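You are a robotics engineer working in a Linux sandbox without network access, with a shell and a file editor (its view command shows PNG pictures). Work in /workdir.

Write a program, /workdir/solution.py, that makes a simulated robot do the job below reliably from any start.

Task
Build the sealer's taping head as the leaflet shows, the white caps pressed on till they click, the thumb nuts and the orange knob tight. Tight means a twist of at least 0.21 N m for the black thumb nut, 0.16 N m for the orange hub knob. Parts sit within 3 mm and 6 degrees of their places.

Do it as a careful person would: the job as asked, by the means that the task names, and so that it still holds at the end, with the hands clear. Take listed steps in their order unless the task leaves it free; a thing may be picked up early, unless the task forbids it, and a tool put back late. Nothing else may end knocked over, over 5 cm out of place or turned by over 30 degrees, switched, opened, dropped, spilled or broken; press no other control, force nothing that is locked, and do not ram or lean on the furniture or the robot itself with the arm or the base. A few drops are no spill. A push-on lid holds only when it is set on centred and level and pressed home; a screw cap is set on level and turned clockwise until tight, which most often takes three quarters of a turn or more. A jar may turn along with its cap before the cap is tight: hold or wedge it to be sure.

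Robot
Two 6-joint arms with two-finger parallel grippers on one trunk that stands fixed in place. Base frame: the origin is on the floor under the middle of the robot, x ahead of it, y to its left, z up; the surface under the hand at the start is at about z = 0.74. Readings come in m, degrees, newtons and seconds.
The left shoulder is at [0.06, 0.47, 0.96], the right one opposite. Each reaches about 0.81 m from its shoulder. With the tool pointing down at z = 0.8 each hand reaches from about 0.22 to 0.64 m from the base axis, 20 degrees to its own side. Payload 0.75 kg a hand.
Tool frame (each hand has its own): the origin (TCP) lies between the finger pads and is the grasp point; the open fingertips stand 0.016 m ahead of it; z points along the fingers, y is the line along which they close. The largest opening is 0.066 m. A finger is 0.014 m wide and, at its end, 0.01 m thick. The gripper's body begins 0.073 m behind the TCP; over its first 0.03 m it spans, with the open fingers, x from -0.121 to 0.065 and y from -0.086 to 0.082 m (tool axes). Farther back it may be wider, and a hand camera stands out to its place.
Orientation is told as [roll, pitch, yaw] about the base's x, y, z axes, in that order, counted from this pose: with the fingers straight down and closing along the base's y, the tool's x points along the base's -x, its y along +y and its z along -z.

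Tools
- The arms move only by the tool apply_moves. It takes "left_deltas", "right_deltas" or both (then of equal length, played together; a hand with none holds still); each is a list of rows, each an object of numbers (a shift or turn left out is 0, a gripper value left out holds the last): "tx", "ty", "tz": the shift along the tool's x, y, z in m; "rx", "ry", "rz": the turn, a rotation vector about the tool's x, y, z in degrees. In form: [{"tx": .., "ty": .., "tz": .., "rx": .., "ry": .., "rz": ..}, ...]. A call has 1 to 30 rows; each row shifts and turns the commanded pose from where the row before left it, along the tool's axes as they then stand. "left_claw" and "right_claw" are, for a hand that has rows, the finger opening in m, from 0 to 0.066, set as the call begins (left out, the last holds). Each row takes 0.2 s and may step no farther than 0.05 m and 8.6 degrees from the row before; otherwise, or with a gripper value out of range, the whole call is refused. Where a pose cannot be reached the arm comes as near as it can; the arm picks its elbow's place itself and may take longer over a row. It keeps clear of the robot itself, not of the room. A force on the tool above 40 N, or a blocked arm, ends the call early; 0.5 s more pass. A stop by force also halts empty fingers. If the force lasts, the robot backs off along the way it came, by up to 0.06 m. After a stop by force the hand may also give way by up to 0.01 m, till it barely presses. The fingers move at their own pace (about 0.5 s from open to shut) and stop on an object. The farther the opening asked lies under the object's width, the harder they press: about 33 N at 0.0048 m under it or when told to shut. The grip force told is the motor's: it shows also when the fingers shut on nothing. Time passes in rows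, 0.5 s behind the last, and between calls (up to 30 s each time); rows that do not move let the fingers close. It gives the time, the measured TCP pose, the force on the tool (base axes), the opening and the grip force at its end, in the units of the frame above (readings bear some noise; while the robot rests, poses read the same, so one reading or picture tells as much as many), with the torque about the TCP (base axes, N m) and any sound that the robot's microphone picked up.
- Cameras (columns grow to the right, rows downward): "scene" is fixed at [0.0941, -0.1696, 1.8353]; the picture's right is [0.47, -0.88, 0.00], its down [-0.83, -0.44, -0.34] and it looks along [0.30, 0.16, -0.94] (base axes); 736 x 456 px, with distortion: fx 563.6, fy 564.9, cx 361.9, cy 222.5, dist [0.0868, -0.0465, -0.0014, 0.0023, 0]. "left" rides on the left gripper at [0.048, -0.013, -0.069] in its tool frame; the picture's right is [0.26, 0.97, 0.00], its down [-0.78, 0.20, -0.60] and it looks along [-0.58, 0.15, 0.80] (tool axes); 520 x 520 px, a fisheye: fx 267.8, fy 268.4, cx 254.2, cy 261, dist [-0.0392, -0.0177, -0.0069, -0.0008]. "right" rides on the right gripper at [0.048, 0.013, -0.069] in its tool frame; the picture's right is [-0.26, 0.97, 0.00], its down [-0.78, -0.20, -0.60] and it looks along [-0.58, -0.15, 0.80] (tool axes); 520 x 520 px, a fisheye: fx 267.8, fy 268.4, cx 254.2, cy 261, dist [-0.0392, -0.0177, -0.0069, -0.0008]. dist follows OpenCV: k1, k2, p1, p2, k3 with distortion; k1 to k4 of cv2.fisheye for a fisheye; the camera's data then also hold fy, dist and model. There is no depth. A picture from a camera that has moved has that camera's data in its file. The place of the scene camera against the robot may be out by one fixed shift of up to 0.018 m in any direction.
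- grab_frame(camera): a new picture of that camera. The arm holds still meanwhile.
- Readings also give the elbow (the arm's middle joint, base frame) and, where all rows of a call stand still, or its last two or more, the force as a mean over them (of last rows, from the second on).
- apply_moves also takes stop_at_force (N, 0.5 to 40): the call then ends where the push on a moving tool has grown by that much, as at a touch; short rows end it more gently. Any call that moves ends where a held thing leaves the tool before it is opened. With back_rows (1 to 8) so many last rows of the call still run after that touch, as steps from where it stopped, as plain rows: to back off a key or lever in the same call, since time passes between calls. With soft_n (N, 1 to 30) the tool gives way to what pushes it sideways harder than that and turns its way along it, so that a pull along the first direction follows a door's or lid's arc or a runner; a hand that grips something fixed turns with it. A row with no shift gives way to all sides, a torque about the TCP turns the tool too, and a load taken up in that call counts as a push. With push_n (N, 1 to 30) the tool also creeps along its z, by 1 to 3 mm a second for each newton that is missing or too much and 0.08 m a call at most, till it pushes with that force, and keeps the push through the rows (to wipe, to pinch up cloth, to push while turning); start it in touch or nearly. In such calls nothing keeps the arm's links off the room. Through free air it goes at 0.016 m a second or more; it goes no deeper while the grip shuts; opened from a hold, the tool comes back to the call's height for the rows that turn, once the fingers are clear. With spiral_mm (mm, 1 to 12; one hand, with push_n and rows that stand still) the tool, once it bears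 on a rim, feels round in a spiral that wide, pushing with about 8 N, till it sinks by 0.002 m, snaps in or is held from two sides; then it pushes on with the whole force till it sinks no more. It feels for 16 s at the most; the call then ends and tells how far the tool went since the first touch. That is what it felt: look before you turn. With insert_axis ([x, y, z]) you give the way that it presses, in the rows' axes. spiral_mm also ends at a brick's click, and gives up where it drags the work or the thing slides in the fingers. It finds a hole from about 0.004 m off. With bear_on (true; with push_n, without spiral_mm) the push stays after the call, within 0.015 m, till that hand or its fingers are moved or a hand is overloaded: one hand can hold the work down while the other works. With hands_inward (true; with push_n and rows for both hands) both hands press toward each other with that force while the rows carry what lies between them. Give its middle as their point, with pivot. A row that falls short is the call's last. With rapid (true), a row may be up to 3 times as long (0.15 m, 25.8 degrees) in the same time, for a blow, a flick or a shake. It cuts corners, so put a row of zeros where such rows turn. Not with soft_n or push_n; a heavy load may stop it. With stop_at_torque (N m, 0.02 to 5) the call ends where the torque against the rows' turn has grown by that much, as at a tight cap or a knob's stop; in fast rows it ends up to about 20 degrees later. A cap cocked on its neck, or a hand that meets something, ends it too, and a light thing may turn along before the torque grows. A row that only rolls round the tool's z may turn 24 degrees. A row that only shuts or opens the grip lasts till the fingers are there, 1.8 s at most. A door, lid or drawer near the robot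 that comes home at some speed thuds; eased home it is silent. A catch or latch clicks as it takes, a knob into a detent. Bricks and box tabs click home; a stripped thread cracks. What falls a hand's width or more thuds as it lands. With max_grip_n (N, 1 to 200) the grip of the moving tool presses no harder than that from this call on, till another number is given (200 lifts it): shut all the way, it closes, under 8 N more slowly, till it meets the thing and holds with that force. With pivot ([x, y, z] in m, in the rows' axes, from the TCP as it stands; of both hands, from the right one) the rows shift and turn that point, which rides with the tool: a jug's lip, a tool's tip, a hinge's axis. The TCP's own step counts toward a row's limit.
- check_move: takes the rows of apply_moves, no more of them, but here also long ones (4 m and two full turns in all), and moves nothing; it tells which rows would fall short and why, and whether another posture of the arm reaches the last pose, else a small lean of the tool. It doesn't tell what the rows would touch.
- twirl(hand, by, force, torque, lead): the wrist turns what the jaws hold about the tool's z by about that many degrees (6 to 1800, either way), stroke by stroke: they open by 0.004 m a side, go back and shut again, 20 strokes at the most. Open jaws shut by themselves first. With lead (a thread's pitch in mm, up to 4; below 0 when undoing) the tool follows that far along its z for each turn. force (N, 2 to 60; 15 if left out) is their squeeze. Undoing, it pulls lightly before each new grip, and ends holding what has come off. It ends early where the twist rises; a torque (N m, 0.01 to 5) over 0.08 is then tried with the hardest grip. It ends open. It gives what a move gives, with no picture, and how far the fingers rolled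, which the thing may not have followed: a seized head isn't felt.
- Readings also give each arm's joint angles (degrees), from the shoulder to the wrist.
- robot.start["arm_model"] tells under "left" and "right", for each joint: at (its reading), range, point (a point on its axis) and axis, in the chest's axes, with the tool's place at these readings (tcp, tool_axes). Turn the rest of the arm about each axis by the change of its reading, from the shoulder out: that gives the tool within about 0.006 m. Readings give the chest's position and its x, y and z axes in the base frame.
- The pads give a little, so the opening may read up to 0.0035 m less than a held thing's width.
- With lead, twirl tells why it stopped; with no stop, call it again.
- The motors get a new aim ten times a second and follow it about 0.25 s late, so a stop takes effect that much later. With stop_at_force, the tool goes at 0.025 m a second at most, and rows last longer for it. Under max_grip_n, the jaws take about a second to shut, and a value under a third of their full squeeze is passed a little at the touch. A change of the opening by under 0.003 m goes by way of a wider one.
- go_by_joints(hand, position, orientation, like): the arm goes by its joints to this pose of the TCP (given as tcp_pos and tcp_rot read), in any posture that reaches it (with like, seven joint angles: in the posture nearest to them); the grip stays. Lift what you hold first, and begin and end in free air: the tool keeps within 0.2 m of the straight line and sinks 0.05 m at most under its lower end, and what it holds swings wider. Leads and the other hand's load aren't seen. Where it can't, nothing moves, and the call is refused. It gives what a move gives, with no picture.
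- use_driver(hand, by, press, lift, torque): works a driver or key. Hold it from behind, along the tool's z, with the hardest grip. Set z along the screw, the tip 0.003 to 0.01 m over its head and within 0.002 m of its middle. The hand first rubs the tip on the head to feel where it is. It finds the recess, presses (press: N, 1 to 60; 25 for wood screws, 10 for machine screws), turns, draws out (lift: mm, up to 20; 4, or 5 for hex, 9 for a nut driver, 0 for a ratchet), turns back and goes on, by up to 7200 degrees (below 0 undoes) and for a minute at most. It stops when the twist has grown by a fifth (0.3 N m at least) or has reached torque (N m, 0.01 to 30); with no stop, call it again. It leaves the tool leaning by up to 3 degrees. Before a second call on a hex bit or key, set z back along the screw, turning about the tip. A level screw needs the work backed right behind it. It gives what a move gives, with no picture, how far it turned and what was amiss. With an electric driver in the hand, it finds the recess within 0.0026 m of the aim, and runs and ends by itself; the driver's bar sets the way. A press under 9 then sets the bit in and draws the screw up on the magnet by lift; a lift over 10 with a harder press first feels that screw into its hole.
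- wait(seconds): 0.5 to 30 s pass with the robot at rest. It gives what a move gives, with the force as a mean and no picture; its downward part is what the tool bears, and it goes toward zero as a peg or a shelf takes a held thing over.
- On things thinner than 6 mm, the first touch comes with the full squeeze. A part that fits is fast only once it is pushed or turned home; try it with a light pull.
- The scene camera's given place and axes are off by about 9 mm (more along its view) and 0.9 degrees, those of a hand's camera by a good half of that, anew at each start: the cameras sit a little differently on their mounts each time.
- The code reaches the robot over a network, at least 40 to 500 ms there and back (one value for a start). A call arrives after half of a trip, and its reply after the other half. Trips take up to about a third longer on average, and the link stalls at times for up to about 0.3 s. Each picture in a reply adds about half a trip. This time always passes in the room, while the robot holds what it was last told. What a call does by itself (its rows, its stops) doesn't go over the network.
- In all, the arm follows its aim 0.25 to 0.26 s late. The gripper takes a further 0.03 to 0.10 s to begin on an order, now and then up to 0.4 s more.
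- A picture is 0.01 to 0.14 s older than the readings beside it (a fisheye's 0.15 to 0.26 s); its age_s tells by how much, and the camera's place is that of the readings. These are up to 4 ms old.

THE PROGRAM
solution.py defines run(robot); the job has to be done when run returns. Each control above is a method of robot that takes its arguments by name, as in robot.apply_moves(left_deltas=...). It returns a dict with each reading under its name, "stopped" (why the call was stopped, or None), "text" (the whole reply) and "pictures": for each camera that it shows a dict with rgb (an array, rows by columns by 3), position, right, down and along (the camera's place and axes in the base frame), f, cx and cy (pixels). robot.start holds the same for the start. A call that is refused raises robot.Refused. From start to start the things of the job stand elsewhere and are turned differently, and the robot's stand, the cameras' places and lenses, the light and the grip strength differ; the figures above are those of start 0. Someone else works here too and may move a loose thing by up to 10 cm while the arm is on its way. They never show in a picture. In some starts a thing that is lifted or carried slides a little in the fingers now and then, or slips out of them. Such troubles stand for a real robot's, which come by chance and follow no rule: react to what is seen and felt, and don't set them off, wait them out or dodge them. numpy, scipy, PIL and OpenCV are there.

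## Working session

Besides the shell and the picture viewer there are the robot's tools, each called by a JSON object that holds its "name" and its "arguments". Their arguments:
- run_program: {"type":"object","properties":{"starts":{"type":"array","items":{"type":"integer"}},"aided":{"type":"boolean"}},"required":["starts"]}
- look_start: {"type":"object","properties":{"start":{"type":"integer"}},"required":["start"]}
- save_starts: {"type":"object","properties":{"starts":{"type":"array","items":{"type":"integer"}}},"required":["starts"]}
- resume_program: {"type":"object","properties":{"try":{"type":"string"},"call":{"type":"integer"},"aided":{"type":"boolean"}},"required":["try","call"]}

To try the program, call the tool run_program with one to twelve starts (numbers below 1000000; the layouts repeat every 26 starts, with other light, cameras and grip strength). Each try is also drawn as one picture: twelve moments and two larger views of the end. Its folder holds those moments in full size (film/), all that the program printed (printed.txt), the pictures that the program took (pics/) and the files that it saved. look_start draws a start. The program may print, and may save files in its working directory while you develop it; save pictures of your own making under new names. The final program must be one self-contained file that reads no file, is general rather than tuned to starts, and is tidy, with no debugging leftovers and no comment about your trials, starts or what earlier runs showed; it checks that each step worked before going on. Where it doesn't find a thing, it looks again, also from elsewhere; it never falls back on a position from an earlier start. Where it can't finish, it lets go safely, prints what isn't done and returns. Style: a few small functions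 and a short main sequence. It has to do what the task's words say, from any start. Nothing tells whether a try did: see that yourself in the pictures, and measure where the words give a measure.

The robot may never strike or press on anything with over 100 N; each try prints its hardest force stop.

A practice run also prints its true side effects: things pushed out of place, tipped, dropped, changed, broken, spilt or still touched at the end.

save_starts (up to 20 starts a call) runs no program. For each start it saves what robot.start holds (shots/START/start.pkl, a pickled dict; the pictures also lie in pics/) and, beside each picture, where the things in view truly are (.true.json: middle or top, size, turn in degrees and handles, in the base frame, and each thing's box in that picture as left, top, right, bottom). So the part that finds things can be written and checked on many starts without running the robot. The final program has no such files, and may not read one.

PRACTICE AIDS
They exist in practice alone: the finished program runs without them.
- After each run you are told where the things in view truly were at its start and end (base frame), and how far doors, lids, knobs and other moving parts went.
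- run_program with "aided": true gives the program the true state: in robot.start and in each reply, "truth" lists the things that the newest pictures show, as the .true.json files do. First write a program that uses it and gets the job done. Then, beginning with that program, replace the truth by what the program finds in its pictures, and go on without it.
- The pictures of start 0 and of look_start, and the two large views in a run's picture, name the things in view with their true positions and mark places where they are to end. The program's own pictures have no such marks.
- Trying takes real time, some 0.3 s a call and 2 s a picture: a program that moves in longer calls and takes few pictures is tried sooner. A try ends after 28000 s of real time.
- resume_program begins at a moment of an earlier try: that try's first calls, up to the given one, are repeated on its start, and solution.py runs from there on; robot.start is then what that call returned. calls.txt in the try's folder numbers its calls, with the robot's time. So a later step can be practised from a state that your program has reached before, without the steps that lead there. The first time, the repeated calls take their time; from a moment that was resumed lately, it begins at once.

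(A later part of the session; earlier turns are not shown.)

```bash
cd /workdir; cat src/j_skills.py src/k_main.py
```

```text
# ---------------------------------------------------------------- picking and placing

def pick(bench, move):
    """Looks at the thing from close by and grasps it; does not if it lies too far from where the move expects it."""
    arm, thing, views = move.arm, move.thing, []
    arm.fix, thing.T = np.eye(4), move.source
    lowest = put(thing.T @ move.grasp, finger_points(move.opening))[:, 2].min()
    clear = put(thing.T, thing.shape.rims[:, :3])[:, 2].max() - lowest
    for height in (70, 12):
        above = within_reach(arm.side, raised(thing.T @ move.grasp, clear + height))
        arm.slide(above, 18, still=4) if views else bench.go(arm, above, move.opening)
        views.append(arm.look())
        lean = .3 if thing.level else 3
        fit_things([thing], views, bench.scene, (3, 3, 1.5, lean, lean, 3), 10)
        if support([thing], views[-1:], bench.scene)[0] < .2:
            thing.T = move.source
            bench.phantoms.append(thing)
            raise Mishap(f'the {thing.kind} is not where it was')
    if length(thing.centre - put(move.source, thing.shape.centre)) > 6:
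        return False
    tool = thing.T @ move.grasp
    arm.settle(within_reach(arm.side, raised(tool, clear + 12)), 2)
    if not arm.descend(tool):
        raise Mishap(f'something is in the way of the fingers at the {thing.kind}')
    arm.settle(tool, 1.5, tries=2)
    arm.grasp(thing.kind)
    miss = inv(tool) @ arm.tool
    arm.held, arm.source = thing, thing.T
    arm.grip = inv(move.grasp @ pose(miss[:3, 3] * (1, 0, 1), spin(spin_of(miss[:3, :3]) * (0, 1, 0))))
    return True


def put_down(bench, arm, target):
    """Sets the held thing on the table."""
    thing = arm.held
    bench.go(arm, raised(target, 25) @ inv(arm.grip))
    arm.check_grip(arm.look())
    if arm.descend(raised(target, 6) @ inv(arm.grip)):
        arm.slide(raised(arm.tool, target[2, 3] - (arm.tool @ arm.grip)[2, 3] - 1), 3, free=False)
    arm.let_go()
    thing.T, thing.level = resting(thing.kind, thing.centre[:2], levelled(thing.T)), True
    arm.rise(40)


def set_aside(bench, arm):
    """Puts the held thing down, as it is held, at a free place or else where it came from."""
    thing, grasp, terrain = arm.held, inv(arm.grip), bench.terrain(arm.held)
    thing.T = arm.tool @ arm.grip
    targets = [resting(thing.kind, spot, yaw @ levelled(thing.T)) for spot in bench.spots(thing) for yaw in YAWS]
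    costs = [grasp_costs([arm], terrain, Thing(thing.kind, T), (T @ grasp)[None], 30, [arm.gap + 8])[0].min() for T in targets]
    put_down(bench, arm, [*targets, arm.source][np.argmin([*costs, 6])])


def on_seat(seat, arm):
    """The held thing's foot in the seat's frame."""
    return (inv(seat.T) @ arm.tool @ arm.grip)[:3, 3]


def line_up(arm, tool, tolerance):
    """Corrects the hand's pose till the held thing's holes are in place."""
    holes = [(solid.x, solid.y, 0) for solid in arm.held.shape.solids if solid.colour == 'hole']
    arm.settle(tool, tolerance, put(arm.grip, holes), 5)


def aim_at(bench, arm, seat, offset):
    """Brings the held thing over its post, by sight, and gives the tool's pose for that if the way was free.

    The offset is the thing's pose on the seat when it is let go."""
    def at(height):
        return raised(seat.T @ offset, height - offset[2, 3]) @ inv(arm.grip)

    top = max(seat.entry, bench.terrain(arm.held).height_under(put(seat.T @ offset, arm.held.shape.skin)) + offset[2, 3])
    arm.fix, views = np.eye(4), []
    bench.go(arm, at(top + 26))
    for _ in range(4):
        before = on_seat(seat, arm)
        views.append(bench.look_at_work(arm))
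        if seat in bench.stages[1]:
            bench.measure_swings(views)
        if len(views) > 1 and length(on_seat(seat, arm) - before) < 1.3:
            break
        arm.slide(at(top + 12), 5, still=4)
    if top > seat.entry + 6:
        line_up(arm, at(top + 5), 1.5)
    return at(seat.entry + 4) if arm.descend(at(seat.entry + 4)) else None


def slip_on(arm, seat, above, width):
    """Lowers the held thing's hole onto the post below it; after a few tries, feels round by this width."""
    for again in range(3):
        if again:
            arm.rise(6)
        line_up(arm, above, .8)
        arm.slide(raised(arm.tool, seat.entry - 6 - on_seat(seat, arm)[2]), 3, free=False)
        if on_seat(seat, arm)[2] < seat.entry - 3:
            break
    else:
        if width:
            arm.feel_for_post(width)
    x, y, z = on_seat(seat, arm)
    return z < seat.entry - 2 and np.hypot(x, y) < 6


def start_thread(arm, seat, above, width):
    """Sets the held screw on the post below it and turns it till the thread holds it."""
    line_up(arm, above, .8)
    arm.push(7)
    if width:
        arm.feel_for_post(width)
    start, axis = raised(arm.tool, -2.5), pose((arm.tool @ arm.grip)[:3, 3])
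    if length(on_seat(seat, arm)[:2]) > 4:
        return False
    arm.follow([axis @ pose(rot=turn('z', yaw)) @ inv(axis) @ start for yaw in np.linspace(0, -45, 7)], free=False)
    return arm.is_held_down()


def lower(arm, seat, drop):
    """Slides the held thing down its post; feels round once if it sticks on the way."""
    felt = False
    while (before := on_seat(seat, arm)[2]) > drop + 1.5:
        arm.slide(raised(arm.tool, max(-16, drop - 1 - before)), 5, free=False, still=1)
        if on_seat(seat, arm)[2] > before - 2:
            if felt or before < drop + 5:
                break
            arm.feel_for_post(3)
            felt = True


def put_on(bench, arm, seat, offset):
    """Puts the held thing on its post and lets go of it."""
    for width in (0, 3, 3, 4) if seat.kind in SCREWS else (0, 0, 2) if seat.kind == 'cap' else (3, 4, 6):
        above = aim_at(bench, arm, seat, offset)
        if above is not None and (start_thread if seat.kind in SCREWS else slip_on)(arm, seat, above, width):
            break
        arm.rise(25)
    else:
        raise Mishap(f'the {seat.kind} did not go onto its post')
    if seat.kind not in SCREWS:
        lower(arm, seat, offset[2, 3])
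    arm.let_go()


def examine(bench, seat, thing, arm=None):
    """Looks whether the thing is on its seat and down; enters in the scene what it finds, and notes if the seat is done."""
    seat.part.T = seat.T @ pose(rot=turn('z', seat.yaw_of(thing.T) * (seat.kind not in ('cover', 'link'))))
    others = [other for other in bench.scene if other not in (thing, seat.part)]
    bench.scene, views, viewpoints = others + [seat.part], [], bench.tour(seat.T[:3, 3], arm)
    highest = seat.entry + 3.5 if seat.kind in FASTENERS else 3.3
    expected = 4.5 if seat.done else highest
    for count in (1, 2):
        views += [bench.look_at_work(arm) for arm in islice(viewpoints, count)]
        if seat not in bench.stages[2]:
            bench.measure_swings(views)
        found, rims = Thing(seat.kind, seat.part.T), seat.part.shape.rims[:, :3]
        found.support = search_fit([found], views, others, (.7, .7, 3, 1.5, 1.5, 2), found.T,
                                   [raised(np.eye(4), height) for height in np.arange(4, seat.entry + 14, 4)])
        lifted = (put(found.T, rims) - put(seat.part.T, rims))[:, 2].max()
        if found.support > .28 and lifted < expected - .7:
            break
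    seat.done = found.support > .16 and lifted < expected and (seat.done or seat.kind not in FASTENERS)
    if found.support <= .16:
        bench.relocate(seat.part)
    elif lifted >= highest:
        bench.scene = others + [found]


# ---------------------------------------------------------------- making parts fast

# How a screw is turned: the hold, the opening between strokes and the twist (N m) that makes it tight.
TURNING = {
    'nut': (Hold(27.2, [(0, 0, 14, ahead, cost) for ahead, cost in ((8, 0), (11, .3), (14, .9))], ALL_ROUND, 45, True), 37, .21),
    'knob': (Hold(35.2, [(0, 0, 17, ahead, ahead / 20) for ahead in (4, 8, 12)], ALL_ROUND, 50, True), 49, .16)}
PRESSING = Hold(0, [(0, 0, 12.1, 24, 0)], ALL_ROUND, 25, True)
PINCHING = {
    'axle': Hold(9.8, [(AXLE_AT, 0, 45, 4, 0)], (0, 15, -15, 30, -30, 180, 195, 165, 210, 150), 40, False),
    'cap': Hold(17.8, [(AXLE_AT, 0, 64.5, ahead, 0) for ahead in (12, 14)], (0, 15, -15, 30, -30, 180, 195, 165, 210, 150), 30, False)}


def reach_for(bench, arm, tool, gap):
    """Brings the empty hand down to a pose at the work, corrected by a look from above."""
    arm.fix = np.eye(4)
    bench.go(arm, raised(tool, 40), max(gap, 45))
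    bench.look_at_work(arm)
    arm.slide(raised(tool, 24), gap=gap)
    arm.settle(raised(tool, 24), 2)
    if not arm.descend(tool):
        raise Mishap('something is in the way of the fingers')
    arm.settle(tool, 1)


def press_home(bench, seat):
    """Presses on a cap with the shut fingertips till it clicks; one that bears three full presses is home already."""
    arm, tool = best_grasp(bench.arms, bench.terrain(seat.part), seat.part, PRESSING, 0)
    tips, clicks = put(tool, finger_points(0)), arm.clicks
    tips = tips[tips[:, 2] < tips[:, 2].min() + 1].mean(0)
    reach_for(bench, arm, pose(put(seat.T, (0, 0, 21)) - tips) @ tool, 0)
    arm.push(34)
    seat.presses += arm.upthrust > 30
    seat.done = arm.clicks > clicks or seat.presses > 2
    return arm


def turn_once(arm, seat, tools, limit=None):
    """One stroke clockwise and back, idle unless a limit of the twist is given. Gives the twist read at its end.

    That is infinite if the limit was reached or the screw forced the fingers off."""
    opening, axis = TURNING[seat.kind][1], put(inv(tools[0]), [put(seat.T, (0, 0, 12))])
    if limit:
        arm.grasp(seat.kind, 26)
    try:
        arm.follow(tools[1:], free=False, still=2, **{'stop_at_torque': limit} if limit else {})
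        twist = np.inf if any(reason in (arm.stop or '') for reason in ('torque', 'left the tool')) else arm.twist
    finally:
        arm.set_gap(opening)
    reached = np.argmax((tools[:, :3, :3] * arm.tool[:3, :3]).sum((1, 2)))
    arm.follow(tools[reached::-1])
    arm.settle(tools[0], 1.2, axis)
    return twist


def tighten(bench, seat):
    """Turns a screw in strokes till it has stood up to more than the twist asked for three times."""
    hold, opening, needed = TURNING[seat.kind]
    arm, tools = best_stroke(bench.arms, bench.terrain(seat.part), seat.part, hold, opening)
    reach_for(bench, arm, tools[0], opening)
    idle, proofs = turn_once(arm, seat, tools[:4]), 0
    for _ in range(10 + 12 * len(ALL_ROUND) // (len(tools) - 1)):
        twist = turn_once(arm, seat, tools[:4] if proofs else tools, needed + .02) - idle
        proofs = proofs + 1 if twist > needed + .03 else max(proofs - 1, 0)
        if proofs == 3:
            seat.done = True
            return arm
    raise Mishap(f'the {seat.kind} does not get tight')


def centre_swings(bench):
    """Turns the swing arms to the middle of their travel by pinching their axles or caps; tells whether they are there."""
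    hold = PINCHING['cap' if bench.stages[1][-1].done else 'axle']
    for tolerance in np.linspace(1.6, 2.5, 7):
        with suppress(Mishap):
            bench.measure_swings([bench.look_at_work(arm) for arm in islice(bench.tour(put(bench.plate.T, (-60, 0, 0))), 2)])
            seat = max(bench.stages[0], key=lambda seat: abs(seat.yaw_of(seat.part.T)))
            astray = np.radians(abs(seat.yaw_of(seat.part.T))) * AXLE_AT
            if astray < tolerance:
                return True
            gap = hold.width + 2 * astray + 14
            arm, tool = best_grasp(bench.arms, bench.terrain(), Thing(seat.kind, seat.T), hold, gap)
            reach_for(bench, arm, tool, gap)
            arm.set_gap(0, max_grip_n=200)
            arm.set_gap(hold.width + 12)
            seat.part.T = seat.T
    return False


# ---------------------------------------------------------------- the job

def is_shut_in(bench, thing, newcomer):
    """Whether the newcomer would touch the thing or keep the fingers from it."""
    gap = newcomer.shape.distance(put(inv(newcomer.T) @ thing.T, thing.shape.skin[::5])).min()
    return gap < 6 or gap < 90 and bench.planner(thing, newcomers=[newcomer]).effort > bench.planner(thing).effort + 1.5


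def next_move(bench, seat, cleared):
    """The next move toward filling the seat: one that clears the way, or else one of a part that belongs there."""
    def plan(thing, without=None):
        return bench.planner(thing, without).onto(seat.T, seat.entry, bench.spots(thing))

    def nearness(other):
        return min(other.shape.distance(put(inv(other.T), place)) for place in (move.thing.centre, seat.part.centre))

    move = min(map(plan, bench.loose(seat.kind)), key=lambda move: move.cost + length(move.thing.centre - seat.T[:3, 3]) / 400)
    others = [other for other in bench.scene if other.loose and other is not move.thing and cleared.count(other) < 2]
    in_the_way = [other for other in others if is_shut_in(bench, other, seat.part)]
    if np.isinf(move.cost):
        in_the_way += sorted(sorted(others, key=nearness)[:4], key=lambda other: plan(move.thing, other).cost)
    for other in in_the_way:
        away = bench.planner(other).away(bench.spots(other))
        if np.isfinite(away.cost):
            cleared.append(other)
            return away
    return move


def carry_out(bench, move, seat):
    """Picks the thing up and puts it on the table or on the seat."""
    if np.isinf(move.cost):
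        raise Mishap(f'the hands cannot get the {seat.kind} to its place')
    picked, clicks = pick(bench, move), move.arm.clicks
    if picked and not move.final:
        put_down(bench, move.arm, move.target)
    elif picked:
        put_on(bench, move.arm, seat, inv(seat.T) @ move.target)
        seat.done = seat.kind == 'cap' and move.arm.clicks > clicks
        examine(bench, seat, move.thing, move.arm)


def recover(bench, seat, thing):
    """After a mishap with a thing: empties the hand and finds out where the thing is."""
    arm = next((arm for arm in bench.arms if arm.held), None)
    x, y, z = on_seat(seat, arm) if arm else (inv(seat.T) @ thing.T)[:3, 3]
    at_seat = thing.kind == seat.kind and np.hypot(x, y) < 8
    if arm and arm.grips(thing.kind) and not (at_seat and z < seat.entry + 2):
        set_aside(bench, arm)
        return
    if arm:
        arm.let_go()
    if at_seat:
        examine(bench, seat, thing)
    else:
        bench.relocate(thing)


def fit_part(bench, seat):
    """Brings a part to its seat and makes it fast there. Till a step has worked, its thing's place is in doubt."""
    cleared, in_doubt, trouble = [], None, 'it took too many moves'
    for arm in bench.arms:
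        arm.bad_poses = []
    for _ in range(18):
        try:
            if in_doubt:
                recover(bench, seat, in_doubt)
            elif seat.part in bench.scene:
                in_doubt = seat.part
                examine(bench, seat, seat.part, (press_home if seat.kind == 'cap' else tighten)(bench, seat))
            else:
                move = next_move(bench, seat, cleared)
                in_doubt = move.thing
                carry_out(bench, move, seat)
            in_doubt = None
            if seat.done:
                return
        except Mishap as mishap:
            trouble = mishap
            for arm in bench.arms:
                arm.bad_poses.append(arm.tool)
    raise Unfinished(f'the {seat.kind} could not be fitted: {trouble}')


def stand_back(bench):
    """Puts down what is held and takes both hands away from the work."""
    for arm in 2 * bench.arms:
        with suppress(Mishap):
            if arm.held:
                set_aside(bench, arm) if arm.grips(arm.held.kind) else arm.let_go()
            bench.park(arm)


def run(robot):
    bench = Bench(robot)
    try:
        bench.survey()
        for stage in bench.stages:
            for seat in stage:
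                fit_part(bench, seat)
            straight = centre_swings(bench)
        print('The taping head is built' + ('.' if straight else ', but its swing arms are not in the middle of their travel.'))
    except Exception as trouble:
        missing = [seat.kind for seat in bench.seats if not seat.done] if bench.stages else ['all parts']
        print(f'Not finished: {trouble}. Not fitted: {", ".join(missing)}.')
    finally:
        stand_back(bench)
```

```bash
cd /workdir; cat src/h_arm.py src/i_bench.py
```

```text
# ---------------------------------------------------------------- moving an arm

def friction(side, q):
    """By how much each joint comes to rest beyond its aim after moving up (first row) and after moving down."""
    places, _, tool = links_of(side, q)
    wrist, tip = (length((p - SHOULDER[side])[:2]) / 100 for p in (places[3], tool[:3, 3]))
    return np.array([(-.14, .21 * wrist - .7, -.1, -.2, -.12, -.2), (.14, .25 * wrist + .32 * tip - .23, .68, .2, .33, .2)])


def stretch(side, T):
    """From the shoulder to the wrist."""
    return put(T, (0, 0, -HAND)) - SHOULDER[side]


def within_reach(side, T, reach=595):
    """The pose, drawn level toward the shoulder if the arm would stretch beyond the reach for it."""
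    wrist = stretch(side, T)
    excess = length(wrist[:2]) - np.sqrt(reach ** 2 - wrist[2] ** 2)
    return pose((*-max(excess, 0) * unit(wrist[:2]), 0)) @ T


def between(a, b, step):
    """Poses on the straight way from a to b, at most step mm or step / 5 degrees apart."""
    shift, twist = (b - a)[:3, 3], spin_of(b[:3, :3] @ a[:3, :3].T)
    parts = np.linspace(0, 1, int(max(length(shift), 5 * length(twist)) / step) + 2)[1:, None]
    return poses(a[:3, 3] + parts * shift, spin(parts * twist) @ a[:3, :3])


class Arm:
    """An arm with its hand and camera. It is told true poses and makes up for its errors and its joints' friction."""
    LEAST_STEP = np.array((.03, .12, .05, .05, .05, .05))

    def __init__(self, robot, side, readings):
        self.robot, self.side, self.readings, self.clicks = robot, side, readings, 0
        view = View(robot.start['pictures'][side])
        self.gain, self.told_mount = view.gain, inv(self.read) @ view.T
        self.model, self.fix = Model(side, true_mount(view, self.told_mount, self.gap)), np.eye(4)
        self.held, self.grip, self.source, self.bad_poses = None, None, None, []
        self.aim, self.bias, self.landing, self.stop = self.q, np.zeros((2, 6)), None, None
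        self.home = pose((300, 560 * np.sign(SHOULDER[side][1]), 1020), DOWN)

    @property
    def read(self):
        return pose(1000 * np.array(self.readings[self.side + '_tcp_pos']),
                    turn('xyz', self.readings[self.side + '_tcp_rot']) @ DOWN)

    @property
    def gap(self):
        return 1000 * self.readings[self.side + '_finger_gap']

    @property
    def upthrust(self):
        return self.readings[self.side + '_force'][2]

    @property
    def twist(self):
        return self.readings[self.side + '_torque'][2]

    @property
    def q(self):
        return joints_of(self.side, self.read)

    @property
    def tool(self):
        return self.fix @ self.model.tool(self.q)

    def joints(self, T):
        return self.model.joints(inv(self.fix) @ T)

    def grips(self, kind):
        return -6.5 < self.gap - HOLDS[kind].width < 4.5

    def call(self, name, **arguments):
        try:
            self.readings.update(getattr(self.robot, name)(**arguments))
        except self.robot.Refused as refusal:
            raise Mishap(f'the robot refused a move: {refusal}') from refusal
        self.clicks += any(line.startswith('heard') and 'snap' in line for line in self.readings['text'].splitlines())

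    def look(self):
        self.call('grab_frame', camera=self.side)
        view = View(self.readings['pictures'][self.side], self.gain)
        self.gain, view.q = view.gain, joints_of(self.side, view.T @ inv(self.told_mount))
        view.T = self.fix @ self.model.tool(view.q) @ self.model.mount
        blank_hand(view, view.T @ inv(self.model.mount), self.gap)
        return view

    def check_grip(self, view):
        """Measures how the held thing sits between the fingers."""
        thing, tool = self.held, view.T @ inv(self.model.mount)
        thing.T, pads = tool @ self.grip, tool @ pose((PAD_X, 0, 8))
        slips = [pose((x, 0, z), turn('y', angle)) for x, z in ((0, 0), (3, 0), (-3, 0), (0, -4), (0, 4), (0, 9))
                 for angle in (0, 6, -6, 14, -14)]
        blank_hand(view, tool, self.gap, only_front=True)
        thing.support = search_fit([thing], [view], [], (1.5, .5, 1.5, 1, 3, 2), pads, slips[1:], doubt=.8)
        blank_hand(view, tool, self.gap)
        if thing.support > .17:
            self.grip = inv(tool) @ thing.T
        return thing.support > .17

    def jump(self, aim, **options):
        """Has the motors aim at these joint angles, whatever they aimed at before."""
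        self.aim, T = aim, tool_of(self.side, aim)
        angles = Rotation.from_matrix(T[:3, :3] @ DOWN).as_euler('xyz', degrees=True)
        self.call('go_by_joints', hand=self.side, position=list(T[:3, 3] / 1000), orientation=list(angles), **options)

    def relax(self):
        """Has the motors aim at where the arm is."""
        with suppress(Mishap):
            self.jump(self.q - friction(self.side, self.q).mean(0), like=self.readings[self.side + '_joint angles'])

    def send(self, aims, still, gap=None, **options):
        """Has the motors aim at one set of joint angles after the other; gives what stopped them, if anything."""
        rows, claw = [], {} if gap is None else {self.side + '_claw': float(np.clip(gap, 0, 66)) / 1000}
        for aim in aims:
            last, path = tool_of(self.side, self.aim), between(*tool_of(self.side, np.array((self.aim, aim))), 41)
            for T in path:
                step, last, self.aim = inv(last) @ T, T, aim
                rows.append(dict(zip(('tx', 'ty', 'tz', 'rx', 'ry', 'rz'), (*step[:3, 3] / 1000, *spin_of(step[:3, :3])))))
        rows += [{}] * still
        for first in range(0, len(rows), 30):
            try:
                self.call('apply_moves', **{self.side + '_deltas': rows[first:first + 30]}, **claw, **options)
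                stop = self.readings['stopped'] or ('a place is out of reach' if 'out of reach' in self.readings['text'] else None)
            except Mishap as refusal:
                stop = str(refusal)
            if stop or 'push_n' in options:
                self.relax()
            if self.held and gap is None and not self.grips(self.held.kind):
                raise Mishap(f'the {self.held.kind} slipped out of the fingers')
            if stop:
                return stop
        return None

    def follow(self, path, free=True, still=3, **options):
        """Goes through the poses. In free air it learns from where it ends; in touch it tells whether it got there."""
        last, aims, way = self.q, [self.aim], np.full(6, -1)
        postures = self.joints(np.array(path))
        if postures[:, 2].min() < 26 or abs(postures[:, 5]).max() > 176:
            raise Mishap('a place is out of reach')
        for q in postures:
            moves = abs(q - last) > self.LEAST_STEP
            lag, way = np.where(q > last, *friction(self.side, q) + self.bias), np.where(moves, q < last, way)
            if moves[1] and (last - lag - aims[-1])[1] * np.sign(q - last)[1] > 1:
                aims.append(np.where(np.arange(6) == 1, last - lag, aims[-1]))
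            aims.append(np.where(moves, q - lag, aims[-1]))
            last = np.where(moves, q, last)
        stop = self.stop = self.send(aims[1:], still, **options)
        self.landing = way, self.q - last
        if free and not stop and still and abs(self.upthrust) > 16:
            stop = 'the hand is held up'
            self.relax()
        if free and stop:
            raise Mishap(stop)
        if free and still:
            self.learn()
        return not stop

    def learn(self):
        """Takes how the last move landed to heart, unless the hand bears on something."""
        way, miss = self.landing
        if -11 < self.upthrust < 7.5:
            self.bias += .6 * (way == np.arange(2)[:, None]) * np.clip(miss, -1, 1)
            self.aim, self.bias = self.aim + self.bias.mean(0), self.bias - self.bias.mean(0)

    def slide(self, T, step=12, **options):
        return self.follow(between(self.tool, T, step), **options)

    def rise(self, height):
        self.slide(within_reach(self.side, raised(self.tool, height)))

    def descend(self, T):
        """Comes down to a pose in short, slow moves; tells whether the way was free."""
        for stage in between(self.tool, T, 14):
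            if not self.slide(stage, 5, free=False, still=2) or (self.tool - stage)[2, 3] > (3 if self.upthrust > 7.5 else 7):
                return False
            self.learn()
        return True

    def settle(self, T, tolerance, points=((0, 0, 0),), tries=3):
        """Corrects the pose till the points, which ride with the tool, are within the tolerance; the height may be a little off."""
        for _ in range(tries):
            goal = raised(T, np.clip((self.tool - T)[2, 3], -2, 2.5))
            miss, twist = put(self.tool, points) - put(goal, points), spin_of(self.tool[:3, :3] @ T[:3, :3].T)
            if length(miss).max() < tolerance and length(twist) < .5 + tolerance / 2:
                break
            self.slide(pose((0, 0, (goal - T)[2, 3] * (abs(miss[:, 2]).max() < tolerance))) @ T)

    def push(self, force):
        """Bears straight down, in steps and without wandering sideways, till the force is reached or something clicks."""
        start, T, clicks = self.tool, self.tool, self.clicks
        for _ in range(12):
            if self.clicks > clicks or self.upthrust > force or (start - self.tool)[2, 3] > 13:
                break
            T = pose((*.7 * (start - self.tool)[:2, 3], -np.clip((force - self.upthrust) / 2.5, 2, 4.5))) @ T
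            if not self.follow([T], free=False, still=1):
                break

    def is_held_down(self):
        """Pulls up lightly; tells whether something holds the hand."""
        start = self.tool
        for height in range(4, 21, 4):
            self.follow([raised(start, height)], free=False, still=2)
            if self.upthrust < -12 or (self.tool - start)[2, 3] > 7:
                break
        return self.upthrust < -12

    def feel_for_post(self, width):
        """Feels round in a spiral till what is held sinks."""
        self.send([], 2, push_n=8, spiral_mm=width, insert_axis=[-float(v) for v in self.read[2, :3]])

    def outline(self, gap):
        """The points of the hand and of what it holds, in tool axes."""
        held = [put(self.grip, self.held.shape.skin[::7])] if self.held else []
        return np.vstack([BODY, finger_points(gap), finger_points(self.gap), *held])

    def travel(self, T, terrain, gap=None):
        """Goes to a pose: straight up, over all that stands in the way, and straight down."""
        start, end = self.tool, within_reach(self.side, T)
        ends = self.joints(np.array((start, end)))
        path = self.fix @ self.model.tool(np.linspace(*ends, 60))
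        height = (path[:, 2, 3] + terrain.lift(path, self.outline(gap or self.gap))).max()
        path[:, 2, 3] = np.maximum(path[:, 2, 3], height)
        corners = [start, *(within_reach(self.side, P, 580) for P in path), end]
        across, strides = [corners[1]], 0
        for a, b in zip(corners[1:-2], corners[2:-1]):
            strides += max(length((b - a)[:3, 3]) / 30, length(spin_of(b[:3, :3] @ a[:3, :3].T)) / 6)
            if strides > .8 or b is corners[-2]:
                across, strides = across + [b], 0
        up, down = ([within_reach(self.side, P, max(length(stretch(self.side, E)) + 2, 580))
                     for P in between(raised(E, top[2, 3] - E[2, 3]), E, 18)] for E, top in ((start, path[0]), (end, path[-1])))
        if gap is not None and len(up) > 1:
            self.follow([*up[-2::-1], across[0]], still=0)
            up = []
        self.follow([*up[-2::-1], across[0], *across, across[-1], *down], still=5, gap=gap)

    def set_gap(self, gap, **options):
        self.send([], 2, gap, **options)

    def grasp(self, kind, force=200):
        """Shuts the fingers and makes sure that they hold a thing of this kind."""
        opening = self.gap
        self.set_gap(0, max_grip_n=force)
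        if not self.grips(kind):
            self.set_gap(opening)
            raise Mishap(f'the fingers missed the {kind}')

    def let_go(self):
        self.held.T = self.tool @ self.grip
        self.set_gap(max(HOLDS[self.held.kind].width, self.gap) + 2 * SIDE_ROOM[0])
        self.held = None


# ---------------------------------------------------------------- the bench and what lies on it

# Poses of the left hand (x, y, z, yaw, tilt; the right one's are their mirror images) that show the plate and the table.
PLATE_VIEWS = [(330, 90, 960, 0, 0), (400, 0, 960, -45, 20), (430, 140, 930, -90, 0), (400, 200, 920, -60, 35),
               (420, 60, 930, 20, 25), (520, 90, 960, -20, 20), (330, 260, 960, 0, 0)]
TABLE_VIEWS = [(520, 260, 960, 0, 5), (640, 240, 960, -20, 30), (660, 420, 960, 0, 22), (660, 600, 960, 0, 22),
               (520, 600, 960, 0, 0), (520, 430, 960, 0, 0), (330, 430, 960, 0, 0), (330, 600, 960, 0, 0)]
# Poses round a place (beyond it and to its left, as seen from the shoulder, and yaw) that show it from several sides.
ROUND_VIEWS = [(-40, 0, 0), (-140, 70, -25), (-30, 110, -55), (-140, -70, 25), (-30, -110, 55)]


def view_pose(arm, x, y, z, yaw, tilt):
    side = np.sign(SHOULDER[arm.side][1])
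    return pose((x, side * y, z), turn('z', side * yaw) @ turn('y', -tilt) @ DOWN)


class Seat:
    """A part's place on its hosts, and how far it slides down its post to get there."""

    def __init__(self, kind, hosts, xyz, entry, yaw=0):
        self.kind, self.hosts, self.entry, self.local = kind, hosts, entry, pose(xyz, turn('z', yaw))
        self.part, self.done, self.presses = Thing(kind, self.T), False, 0
        self.part.loose = False

    @property
    def T(self):
        if self.kind != 'link':
            return self.hosts[0].T @ self.local
        left, right = (put(host.T, (at, 0, 14)) for host, at in zip(self.hosts, (BLACK_PIN_AT, BLUE_PIN_AT)))
        return pose((left + right) / 2, turn('z', np.degrees(np.arctan2(*(left - right)[1::-1]))))

    def yaw_of(self, T):
        return yaw_of(inv(self.T) @ T)


def leaflet_steps(plate):
    """The seats of all parts in the leaflet's order, in stages after each of which the swing arms are set straight."""
    swings = [Seat(kind, [plate], (*at, 16), 55.7, yaw)
              for kind, at, yaw in zip(('black arm', 'blue arm'), PIVOTS, (212, 148))]
    black, blue = ([seat.part] for seat in swings)
    riders = [Seat('link', black + blue, (0, 0, 0), 14.5),
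              Seat('red roller', black, (AXLE_AT, 0, 6), 51.6), Seat('black roller', blue, (AXLE_AT, 0, 6), 51.6),
              *(Seat('cap', swing, (AXLE_AT, 0, 58), 7.6) for swing in (black, blue))]
    rest = [*(Seat(f'{colour} roller', [plate], (*at, 16), 55.6) for colour, at in zip(('white', 'brass', 'white'), AXLES)),
            *(Seat('tube', [plate], (*at, 16), 71.7) for at in POSTS),
            Seat('cover', [plate], (0, 0, 76), 11.7),
            *(Seat('nut', [plate], (*at, 80), 7.7) for at in POSTS),
            Seat('hub', [plate], (*MAST, 16), 75.5), Seat('roll', [plate], (*MAST, 20), 41.2),
            Seat('knob', [plate], (*MAST, 81.6), 9.9)]
    return [swings, riders, rest]


class Bench:
    """The two arms, the scene (all things known, with their poses) and the seats of the parts."""

    def __init__(self, robot):
        readings = dict(robot.start)
        self.arms = [Arm(robot, side, readings) for side in SHOULDER]
        self.scene, self.phantoms, self.stages, self.plate, self.on_table = [], [], [], None, None

    @property
    def seats(self):
        return sum(self.stages, [])

    def terrain(self, without=None):
        return Terrain([thing for thing in self.scene if thing is not without])

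    def planner(self, thing, without=None, newcomers=()):
        others = [other for other in self.scene if other not in (thing, without)]
        return Planner(self.arms, Terrain([*others, *newcomers]), thing)

    def spots(self, thing):
        """Free places for the thing on the table, away from the work."""
        taken = Terrain([other for other in self.scene + [seat.part for seat in self.seats] if other is not thing])
        return free_spots(taken, self.on_table, length(thing.shape.rims[:, :2] - thing.shape.centre[:2]).max())

    def forget(self, thing):
        self.scene = [other for other in self.scene if other is not thing]

    def park(self, arm):
        if length(arm.tool[:3, 3] - arm.home[:3, 3]) > 40:
            arm.travel(arm.home, self.terrain(arm.held))

    def go(self, arm, T, gap=None):
        """Takes an arm to a pose once the other one is out of its way."""
        self.park(self.arms[arm is self.arms[0]])
        arm.travel(T, self.terrain(arm.held), gap)

    def visit(self, arm, viewpoints):
        """Takes the open hand to one viewpoint after the other, leaving out those that it cannot get to."""
        missed = 0
        for T in viewpoints:
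            arm.fix, T = np.eye(4), within_reach(arm.side, T)
            try:
                self.go(arm, raised(T, max(self.terrain().lift(T[None], arm.outline(66))[0], 0)), 66)
                yield arm
            except Mishap:
                missed += 1
                if missed == len(viewpoints):
                    raise

    def tour(self, place, arm=None):
        """Takes a hand, the nearer one unless one is given, to viewpoints round a place."""
        arm, viewpoints = arm or self.arms[int(place[1] < 0)], []
        shoulder = SHOULDER[arm.side][:2]
        bearing = turn('z', np.degrees(np.arctan2(*(place[:2] - shoulder)[::-1])))
        for beyond, left, yaw in ROUND_VIEWS:
            spot = place[:2] + bearing[:2, :2] @ (beyond, left * np.sign(shoulder[1]))
            spot[0] = max(spot[0], 230, 60 + np.sqrt(max(250 ** 2 - (spot - shoulder)[1] ** 2, 0)))
            lean = turn('y', -25 * ramp(length(spot - shoulder), 500, 680))
            viewpoints.append(pose((*spot, 920), bearing @ lean @ turn('z', yaw * np.sign(shoulder[1])) @ DOWN))
        return self.visit(arm, viewpoints)

    def learn_from(self, arm, view):
        """Improves the arm's model, and the plate's place, by a view of the plate."""
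        plate = self.plate if arm.model.sightings else first_sight_of_plate(view)
        if plate and view.at(view.clear, view.pixels(put(plate.T, plate.shape.rims[::5, :3]))).mean() > .3:
            information = fit_camera(view, [plate], [], (10, 10, 10, 2, 2, 2), 20)
            if support([plate], [view], [])[0] > .35:
                self.plate = self.plate or plate
                self.scene = [self.plate]
                arm.model.add_sighting(view.q, inv(plate.T) @ view.T, information)
                calibrate([a.model for a in self.arms if a.model.sightings], self.plate, False)

    def survey(self):
        """Learns both arms' errors and finds the plate and all else on the table."""
        seen = []
        for arm in self.arms:
            arm.jump(joints_of(arm.side, arm.home))
        for arm in self.arms:
            for shift in np.array(((0, 0, 0, 0, 0), (-30, -40, 20, 15, 0), (30, 40, 20, -15, 0))):
                for _ in self.visit(arm, [view_pose(arm, *spot + shift) for spot in PLATE_VIEWS]):
                    seen.append((arm, arm.look()))
                    self.learn_from(*seen[-1])
                if len(arm.model.sightings) > 3:
                    break
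            else:
                raise Unfinished('the base plate was not found')
            seen += [(arm, arm.look()) for _ in self.visit(arm, [view_pose(arm, *spot) for spot in TABLE_VIEWS])]
        for arm, view in seen:
            view.T = arm.model.tool(view.q) @ arm.model.mount
        self.stages = leaflet_steps(self.plate)
        self.on_table = take_stock([view for _, view in seen], self.scene)

    def review(self, views):
        """Forgets the loose things that the views should show and do not, and looks for all that is missing."""
        for thing in [thing for thing in self.scene if thing.loose]:
            near = [view for view in views_of(thing, views) if length(thing.centre - view.eye) < 350]
            score, count = support([thing], near, self.scene, 3) if len(near) > 2 else (1, 0)
            if count > 60 and score < .2:
                self.forget(thing)
        take_stock(views, self.scene, self.on_table, self.phantoms)

    def search_near(self, place):
        self.review([arm.look() for arm in self.tour(place)])

    def search_all(self):
        """Looks over the whole table again, from other places than before."""
        shift = np.random.uniform((-40, -40, 0, -25, 0), (0, 40, 0, 25, 0))
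        self.review([arm.look() for arm in self.arms
                     for _ in self.visit(arm, [view_pose(arm, *spot + shift) for spot in PLATE_VIEWS + TABLE_VIEWS])])

    def relocate(self, thing):
        """Forgets a thing and looks for it: round its last place, then all over the table."""
        self.forget(thing)
        count = sum(other.kind == thing.kind for other in self.scene)
        self.search_near(thing.centre)
        if sum(other.kind == thing.kind for other in self.scene) <= count:
            self.search_all()

    def loose(self, kind):
        """The loose things of a kind; searches for them if none is known."""
        for searches_left in (2, 1, 0):
            things = [thing for thing in self.scene if thing.kind == kind and thing.loose]
            if things:
                return things
            if searches_left:
                self.search_all()
        raise Unfinished(f'no {kind} was found')

    def look_at_work(self, arm):
        """Takes a picture, and measures in it how the hand holds what it holds and where the hand is."""
        view = arm.look()
        if arm.held and not arm.check_grip(view):
            raise Mishap(f'the {arm.held.kind} is not held as it should be')
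        start, covers = view.T, [seat.part for seat in self.seats if seat.kind == 'cover' and seat.done]
        fit_camera(view, [self.plate, *covers], self.scene, (2, 2, 2, .3, .3, .3), 5)
        arm.fix = view.T @ inv(start) @ arm.fix
        if arm.held:
            arm.held.T = view.T @ inv(start) @ arm.held.T
        return view

    def measure_swings(self, views):
        """Finds how far the swing arms, with all that rides on them, are turned on their pivots."""
        for pivot, swing in ((seat, seat.part) for seat in self.stages[0]):
            riders = [seat.part for seat in self.seats if seat.hosts == [swing] and seat.part in self.scene]
            if swing in self.scene and support([swing, *riders], views, self.scene)[1] > 40:
                search_fit([swing, *riders], views, self.scene, (.4, .4, .02, .01, .01, 3), swing.T,
                           [pose(rot=turn('z', yaw)) for yaw in (-12, -9, -6, -3, 3, 6, 9, 12)])
                play = (swing.T - pivot.T)[:2, 3]
                swing.T = pivot.T @ pose(rot=turn('z', pivot.yaw_of(swing.T)))
                swing.T[:2, 3] += unit(play) * min(length(play), .9)
        for seat in self.stages[1]:
            seat.part.T = seat.T
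```

```bash
cd /workdir; cat src/g_plan.py
```

```text
# ---------------------------------------------------------------- planning

def raised(T, height):
    return pose((0, 0, height)) @ T


def yaw_of(T):
    return np.degrees(np.arctan2(T[1, 0], T[0, 0]))


def box(x, y, z, step):
    """Points on the faces of a box with these ranges."""
    points = grid(*(np.linspace(a, b, int(np.ceil((b - a) / step)) + 1) for a, b in (x, y, z))).reshape(-1, 3)
    return points[((points == points.min(0)) | (points == points.max(0))).any(1)]


BODY = np.vstack([box((-30, 25), (-80, 80), (-110, -73), 13), box((-121, -30), (-26, 26), (-130, -85), 14),
                  box((25, 65), (-24, 24), (-84, -64), 11), box((-33, 33), (-33, 33), (-230, -110), 22)])
FINGER_HULL = np.vstack([
    box((np.interp(z, (-54, -35, 0, 16), (-26, -19, -7, -6)), np.interp(z, (-54, -35, 0, 16), (28, 19, 12, 9))),
        (0, np.interp(z, (-54, -35, 0), (27, 23, 10))), (z, z), 5.1 if z > -20 else 9)
    for z in (16.3, 11, 5, -1, -8, -16, -25, -35, -48, -62)])


def finger_points(gap):
    return np.vstack(both_fingers(FINGER_HULL, gap))


class Terrain:
    """Height maps of the things on the table, widened by several margins."""
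    CELL, LOW, SIZE = 2, (60, -900), (470, 900)

    def __init__(self, things):
        self.heights = self.drawn(things)
        self.for_fingers = self.widened(self.heights, (2, 1), (4, 2), (6, 2))
        self.for_body = self.widened(self.heights, (6, 3), (10, 7), (16, 15))

    def cells(self, points):
        row, column = (np.clip((points[..., k] - self.LOW[k]) / self.CELL, 0, self.SIZE[k] - 1).astype(np.int32) for k in (0, 1))
        return row * self.SIZE[1] + column

    def drawn(self, things):
        heights = np.full(self.SIZE, TABLE, np.float32)
        for thing in things:
            points = put(thing.T, thing.shape.skin).astype(np.float32)
            np.maximum.at(heights.ravel(), self.cells(points), points[:, 2])
        return heights

    def widened(self, heights, *margins):
        discs = (cv2.getStructuringElement(cv2.MORPH_ELLIPSE, (2 * wide // self.CELL + 1,) * 2) for wide, _ in margins)
        return [cv2.dilate(heights, disc) + high for disc, (_, high) in zip(discs, margins)]

    def depths(self, tools, points, *maps):
        """For each stack of maps, each tool pose and each map, how deep the tool's points reach into it."""
        tools = tools.astype(np.float32)
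        points = tools[:, :3, :3] @ points.T.astype(np.float32) + tools[:, :3, 3:]
        cells = self.cells(np.swapaxes(points, 1, 2))
        return [np.stack([(layer.take(cells) - points[:, 2]).max(1) for layer in stack], 1) for stack in maps]

    def squeeze(self, maps, itself, tools, points):
        """A cost for each tool pose: none if it keeps the widest margin, infinite if not even the narrowest."""
        depth = np.maximum(*self.depths(tools, points, maps, [itself]))
        return np.array((np.inf, 1, .3, 0))[(depth <= 0).sum(1)]

    def lift(self, tools, points):
        """How far each tool pose has to rise for its points to pass well over everything, wherever it may stand now."""
        return self.depths(tools, points, [np.maximum(self.for_body[-1], TABLE + 72)])[0][:, 0]

    def height_under(self, points):
        """How far the points have to rise to be above everything."""
        return (self.heights.take(self.cells(points)) - points[:, 2]).max()


# How a kind is held: its width, the places (x, y, z) with how far ahead of the TCP each lies and a cost, the turns
# of the hand about the thing's axis, its greatest slant to that axis, and whether it may be put down at any yaw.
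Hold = namedtuple('Hold', 'width places spins slant round')
ALL_ROUND, PAD_X, SIDE_ROOM = range(0, 360, 15), 2, np.array((3.5, 6, 9))


def cylinder_hold(width, top):
    return Hold(width, [(0, 0, top - down, ahead, cost) for down, ahead, cost in (
        (18, 0, 0), (10, 0, .15), (2, 0, .5), (14, 6, .3), (14, 10, .5), (14, 13, .8), (5, 11, 1.2))], ALL_ROUND, 80, True)


def head_hold(width, middle):
    return Hold(width, [(0, 0, middle + up, ahead, cost) for up, ahead, cost in (
        (0, 6, 0), (0, 9, .15), (0, 12, .5), (2, 12, .8), (-2, 12, .8), (2, 14, 1.3), (-2, 14, 1.3))], ALL_ROUND, 180, True)


ARM_HOLD = Hold(21.8, [(0, 0, 46, 0, 0), (0, 0, 38, 0, .3), (0, 0, 44, 9, .8)], ALL_ROUND, 90, False)
HOLDS = {
    'black arm': ARM_HOLD, 'blue arm': ARM_HOLD,
    'link': Hold(17.8, [(x, 0, 4.4, ahead, abs(x) / 60 + ahead / 20) for x in range(-50, 51, 10) for ahead in (5, 9, 12)],
                 (0, 180), 50, False),
    'cover': Hold(21.8, [(10, 0, 24, 0, 0), (10, 0, 24, 4, .3)], ALL_ROUND, 50, False),
    'roll': Hold(24, [(0, side * 46, z, 0, cost) for side in (1, -1) for z, cost in ((38, 0), (43, .3), (47, .8))],
                 ALL_ROUND, 50, True),
    'hub': Hold(21.8, [(0, 0, 56, 8, 0), (0, 0, 56, 11, .3)], ALL_ROUND, 60, True),
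    'red roller': cylinder_hold(48, 50), 'black roller': cylinder_hold(48, 50), 'brass roller': cylinder_hold(27.6, 53),
    'white roller': cylinder_hold(23.8, 54), 'tube': cylinder_hold(15.8, 60),
    'knob': head_hold(35.2, 13), 'nut': head_hold(27.2, 11), 'cap': head_hold(17.8, 6.5)}


def grasps_of(hold):
    """Tool poses in the thing's frame, and their costs, by way of holding and by spin.

    A small thing on its side may also be pinched askew, to get it out of a tight place."""
    spins, ways = poses((0, 0, 0), about(2, hold.spins)), []
    leans = [(slant, 0) for slant in range(-hold.slant, hold.slant + 1, 5)]
    leans += [(slant, skew) for slant in (-100, -90, -80, 80, 90, 100) for skew in (20, -20) if hold.slant == 180]
    for *place, ahead, cost in hold.places:
        for slant, skew in leans:
            tool = pose((0, 0, 0), turn('y', -slant) @ DOWN @ turn('z', skew)) @ pose((-PAD_X, 0, -ahead))
            ways.append((spins @ pose(place) @ tool if hold.round else pose(place) @ spins @ tool,
                         np.full(len(spins), cost + abs(skew) / 4)))
    return tuple(map(np.array, zip(*ways)))


LIMITS = np.array([(-120, 120), (-90, 69), (34, 170), (-110, 110), (12, 120), (-168, 168)])
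TRUNK_EDGE, TRUNK_PROBES = (170, 825), np.array([(0, 0, 0), (0, 25, -80), (0, -25, -80), (-65, 0, -100), (0, 0, -150)])


def strain(arm, tools):
    """A cost for each tool pose that grows near the joints' limits and the trunk, and is infinite beyond them."""
    q = arm.model.joints(tools)
    room = np.minimum(q - LIMITS[:, 0], LIMITS[:, 1] - q)
    cost = np.where(room.min(-1) < 0, np.inf, .7 * (ramp(room, 18, 0) ** 2).sum(-1))
    near = np.isfinite(cost) & (tools[:, 0, 3] < 400)
    read = tool_of(arm.side, q[near])
    points = TRUNK_PROBES @ np.swapaxes(read[:, :3, :3], 1, 2) + read[:, None, :3, 3]
    gap = length(np.maximum(points[..., ::2] - TRUNK_EDGE, 0)).min(1)
    cost[near] += np.where(gap < 75, np.inf, ramp(gap, 95, 75))
    return cost


def grasp_costs(arms, terrain, thing, tools, lift, gaps, wanted=True):
    """For each arm and tool pose round the thing, the cost of coming down to it, and which of the gaps to open to."""
    tilt, skew = np.degrees(np.arccos(np.clip(-tools[..., 2, 2], -1, 1))), abs(tools[..., 2, 1])
    cost = np.where((tilt < 85) & (skew < .3) & wanted, (tilt / 45) ** 2 + 3 * skew, np.inf)
    cost, opening = np.broadcast_to(cost, (len(arms), *tilt.shape)).copy(), np.zeros(tilt.shape)
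    for arm, costs in zip(arms, cost):
        for height, weight in ((0, 1), (lift, .25)):
            possible = np.isfinite(costs)
            costs[possible] += weight * strain(arm, raised(tools[possible], height))
        for bad in arm.bad_poses:
            alike = ramp((tools[..., :3, :3] * bad[:3, :3]).sum((-1, -2)), 2.4, 3)
            costs += 1.2 * alike * (length(tools[..., :2, 3] - bad[:2, 3]) < 30)
    itself, gaps = terrain.drawn([thing]), np.array(gaps, float)
    possible = np.isfinite(cost).any(0)
    cost[:, possible] += terrain.squeeze(terrain.for_body, itself + 3, tools[possible], BODY)
    possible = np.isfinite(cost).any(0)
    fingers = [terrain.squeeze(terrain.for_fingers, itself, tools[possible], finger_points(gap)) for gap in gaps]
    fingers = np.maximum.accumulate(fingers) + (gaps[-1] - gaps[:, None]) / 18
    cost[:, possible] += fingers.min(0)
    opening[possible] = gaps[fingers.argmin(0)]
    return cost, opening


def resting(kind, spot, rot):
    """The pose, turned by rot, in which a thing touches the table at the spot."""
    shape = SHAPES[kind]
    return pose((*spot - (rot @ shape.centre)[:2], TABLE - (shape.rims[:, :3] @ rot[2]).min()), rot)


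def free_spots(terrain, on_table, room):
    """Places on the table, well apart, with room round them and near both arms."""
    cells = grid(*(np.arange(n) * Terrain.CELL + low for n, low in zip(Terrain.SIZE, Terrain.LOW)))
    index = np.clip((cells - Volume.LOW[:2]) / Volume.CELL, 0, np.array(on_table.shape) - 1).astype(int)
    bare, on_table = np.uint8(terrain.heights < TABLE + 1), on_table[index[..., 0], index[..., 1]]
    free, edge = (Terrain.CELL * cv2.distanceTransform(mask, cv2.DIST_L2, 3) for mask in (bare, on_table))
    far, spots = np.maximum(*(length(cells - shoulder[:2]) for shoulder in SHOULDER.values())), []
    far += 3 * np.maximum(290 - cells[..., 0], 0)
    for spacing, weight, least in ((70, 5, 8), (40, 1, 5)):
        worth = np.where((free > room + least) & (edge > room + 25), weight * np.minimum(free - room, 50) - far, -np.inf)
        for _ in range(7):
            spots += [cells.reshape(-1, 2)[worth.argmax()]] * int(np.isfinite(worth.max()))
            worth[length(cells - cells.reshape(-1, 2)[worth.argmax()]) < spacing] = -np.inf
    return spots


def equivalents(thing):
    """The poses that describe the thing as it lies; those of a round thing have their y axis level."""
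    T, centre = thing.T, pose(thing.shape.centre)
    if HOLDS[thing.kind].round and abs(T[2, 2]) < .95 and thing.kind != 'knob':
        T = T @ pose(rot=turn('z', np.degrees(np.arctan2(T[2, 1], T[2, 0]))))
    flip = turn('z', 180) if thing.kind == 'link' else UPTURNED if STOCK[thing.kind][1] is CYLINDER else None
    return [T] if flip is None else [T, T @ centre @ pose(rot=flip) @ inv(centre)]


YAWS = [turn('z', yaw) for yaw in range(0, 360, 30)]


def stopovers(thing):
    """Ways to put a thing down and take it anew; later lists lead to earlier ones.

    Each is its turn at rest, with the turns and heights at which it may be let go for that and their costs."""
    hold, upness = HOLDS[thing.kind], thing.T[2, 2]
    stops = [[(yaw, [(yaw, 0, 0)]) for yaw in YAWS[:1 if hold.round else None]]]
    if 60 < hold.slant < 180 and abs(upness) < .9:
        lying = LYING if hold.round else levelled(thing.T)
        stops.append([(yaw @ lying, [(yaw @ lying, 0, 0)]) for yaw in YAWS])
    if hold.slant == 180 and upness < .9:
        stops.append([(UPRIGHT, [(yaw @ turn('y', 20), 2, 1) for yaw in YAWS])])
        stops.append([(yaw @ LYING, [(yaw @ turn('y', angle), drop, cost) for angle, drop, cost in (
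            (90, 0, 0), (100, 1, .3), (107, 3, 1.3))]) for yaw in YAWS])
        stops += [[(UPTURNED, [(UPTURNED, 0, 0)])]] * int(upness < -.7)
    return stops


# One pick and place: the thing's pose as picked, the tool's pose in its frame, and its pose as put down.
Move = namedtuple('Move', 'cost arm thing source grasp opening target final')


class Planner:
    """Finds the cheapest ways to pick a thing up and put it elsewhere."""

    def __init__(self, arms, terrain, thing):
        self.arms, self.terrain, self.thing, self.hold = arms, terrain, thing, HOLDS[thing.kind]
        self.grasps, self.costs = grasps_of(self.hold)
        spins = np.array(self.hold.spins)
        self.costs += 3 * (spins % 60 != 30) * (thing.kind == 'knob') + 1.5 * np.cos(np.radians(spins)) ** 2 * ('arm' in thing.kind)
        self.sources = [(T, *self.taking(T)) for T in equivalents(thing)]
        self.effort = min(source[1].min() for source in self.sources)
        possible = np.isfinite([source[1] for source in self.sources]).any(0)
        self.at_hand = possible.any(2, keepdims=True) if self.hold.round else possible

    def costs_at(self, T, lift, side_room, wanted):
        gaps = self.hold.width + 2 * side_room
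        return grasp_costs(self.arms, self.terrain, Thing(self.thing.kind, T), T @ self.grasps, lift, gaps, wanted)

    def taking(self, T, wanted=True):
        cost, opening = self.costs_at(T, 30, SIDE_ROOM, wanted)
        return cost + self.costs, opening

    def leaving(self, T, lift, extra, wanted=True, spins=1):
        """The cost of letting go at the pose for each grasp; for a round thing that of the best spin, and that spin.

        The hand is to have room for so many spins in a row, clockwise."""
        cost = self.costs_at(T, lift, SIDE_ROOM[:1], wanted)[0] + extra
        cost = np.mean([np.roll(cost, k, -1) for k in range(spins)], 0)
        return (cost.min(2, keepdims=True), cost.argmin(2)) if self.hold.round else (cost, None)

    def cheapest(self, ends):
        moves = [Move(np.inf, None, self.thing, *[None] * 5)]
        for source, cost, opening in self.sources:
            for target, final, onward, spins in ends:
                arm, way, k = index = np.unravel_index(np.argmin(cost + onward), cost.shape)
                yaw = 0 if spins is None else self.hold.spins[spins[arm, way]] - self.hold.spins[k]
                moves.append(Move((cost + onward)[index], self.arms[arm], self.thing, source, self.grasps[way, k],
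                                  opening[way, k], target @ pose(rot=turn('z', yaw)), final))
        return min(moves, key=lambda move: move.cost)

    def onto(self, goal, entry, spots):
        """The first move on the way to the goal, by way of the spots where need be.

        Entry is how far the thing slides down a post there; it may be let go a little before it is down."""
        spins = 4 if self.thing.kind in SCREWS else 1
        ends = [(raised(goal, drop), True, *self.leaving(raised(goal, drop), entry + 25 - drop, drop / 12, spins=spins))
                for drop in (0, 12, 24) if drop <= max(entry - 15, 0)]
        levels = stopovers(self.thing)
        for stops in levels if np.isfinite(self.effort) else ():
            onward = np.min([end[2] for end in ends], 0)
            if np.isinf(onward.min()) or self.cheapest(ends).cost < max(onward.min() + 2.5, 4):
                break
            for spot in spots:
                for rest, ways in stops:
                    rest_cost = (self.taking(resting(self.thing.kind, spot, rest), np.isfinite(onward))[0] + onward).min() + 2
                    for rot, drop, cost in ways if np.isfinite(rest_cost) else ():
                        target = raised(resting(self.thing.kind, spot, rot), drop)
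                        wanted = self.at_hand | (stops is not levels[-1])
                        ends.append((target, False, *self.leaving(target, 20, rest_cost + cost, wanted)))
        return self.cheapest(ends)

    def away(self, spots):
        """A move to one of the spots, upright if that is easy."""
        rests = [(UPRIGHT, 0)] * self.hold.round + [(yaw @ levelled(self.thing.T), 1) for yaw in YAWS]
        targets = [(resting(self.thing.kind, spot, rot), cost + k / 10) for k, spot in enumerate(spots) for rot, cost in rests]
        return self.cheapest([(T, False, *self.leaving(T, 20, cost, self.at_hand)) for T, cost in targets])


def best_grasp(arms, terrain, thing, hold, gap):
    """The arm and the tool pose with which a thing is best gripped or touched where it is."""
    grasps, extra = grasps_of(hold)
    cost = grasp_costs(arms, terrain, thing, thing.T @ grasps, 30, [gap])[0] + extra
    if np.isinf(cost.min()):
        raise Mishap(f'the hands cannot get at the {thing.kind}')
    arm, way, k = np.unravel_index(cost.argmin(), cost.shape)
    return arms[arm], thing.T @ grasps[way, k]


def best_stroke(arms, terrain, screw, hold, gap):
    """The arm and the tool poses, a spin apart, with which a screw is best turned clockwise in strokes."""
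    grasps, extra = grasps_of(hold)
    cost = grasp_costs(arms, terrain, screw, raised(screw.T @ grasps, -1), 25, [gap])[0] + extra
    counts = np.arange(1, 15)[:, None, None, None]
    cost = np.cumsum([np.roll(cost, k, -1) for k in range(len(counts))], 0) / counts + 12 / np.maximum(counts - 1.5, .01)
    if np.isinf(cost[2:].min()):
        raise Unfinished(f'the hands cannot turn the {screw.kind}')
    last, arm, way, k = np.unravel_index(cost.argmin(), cost.shape)
    return arms[arm], screw.T @ grasps[way, (k - np.arange(last + 1)) % len(hold.spins)]
```

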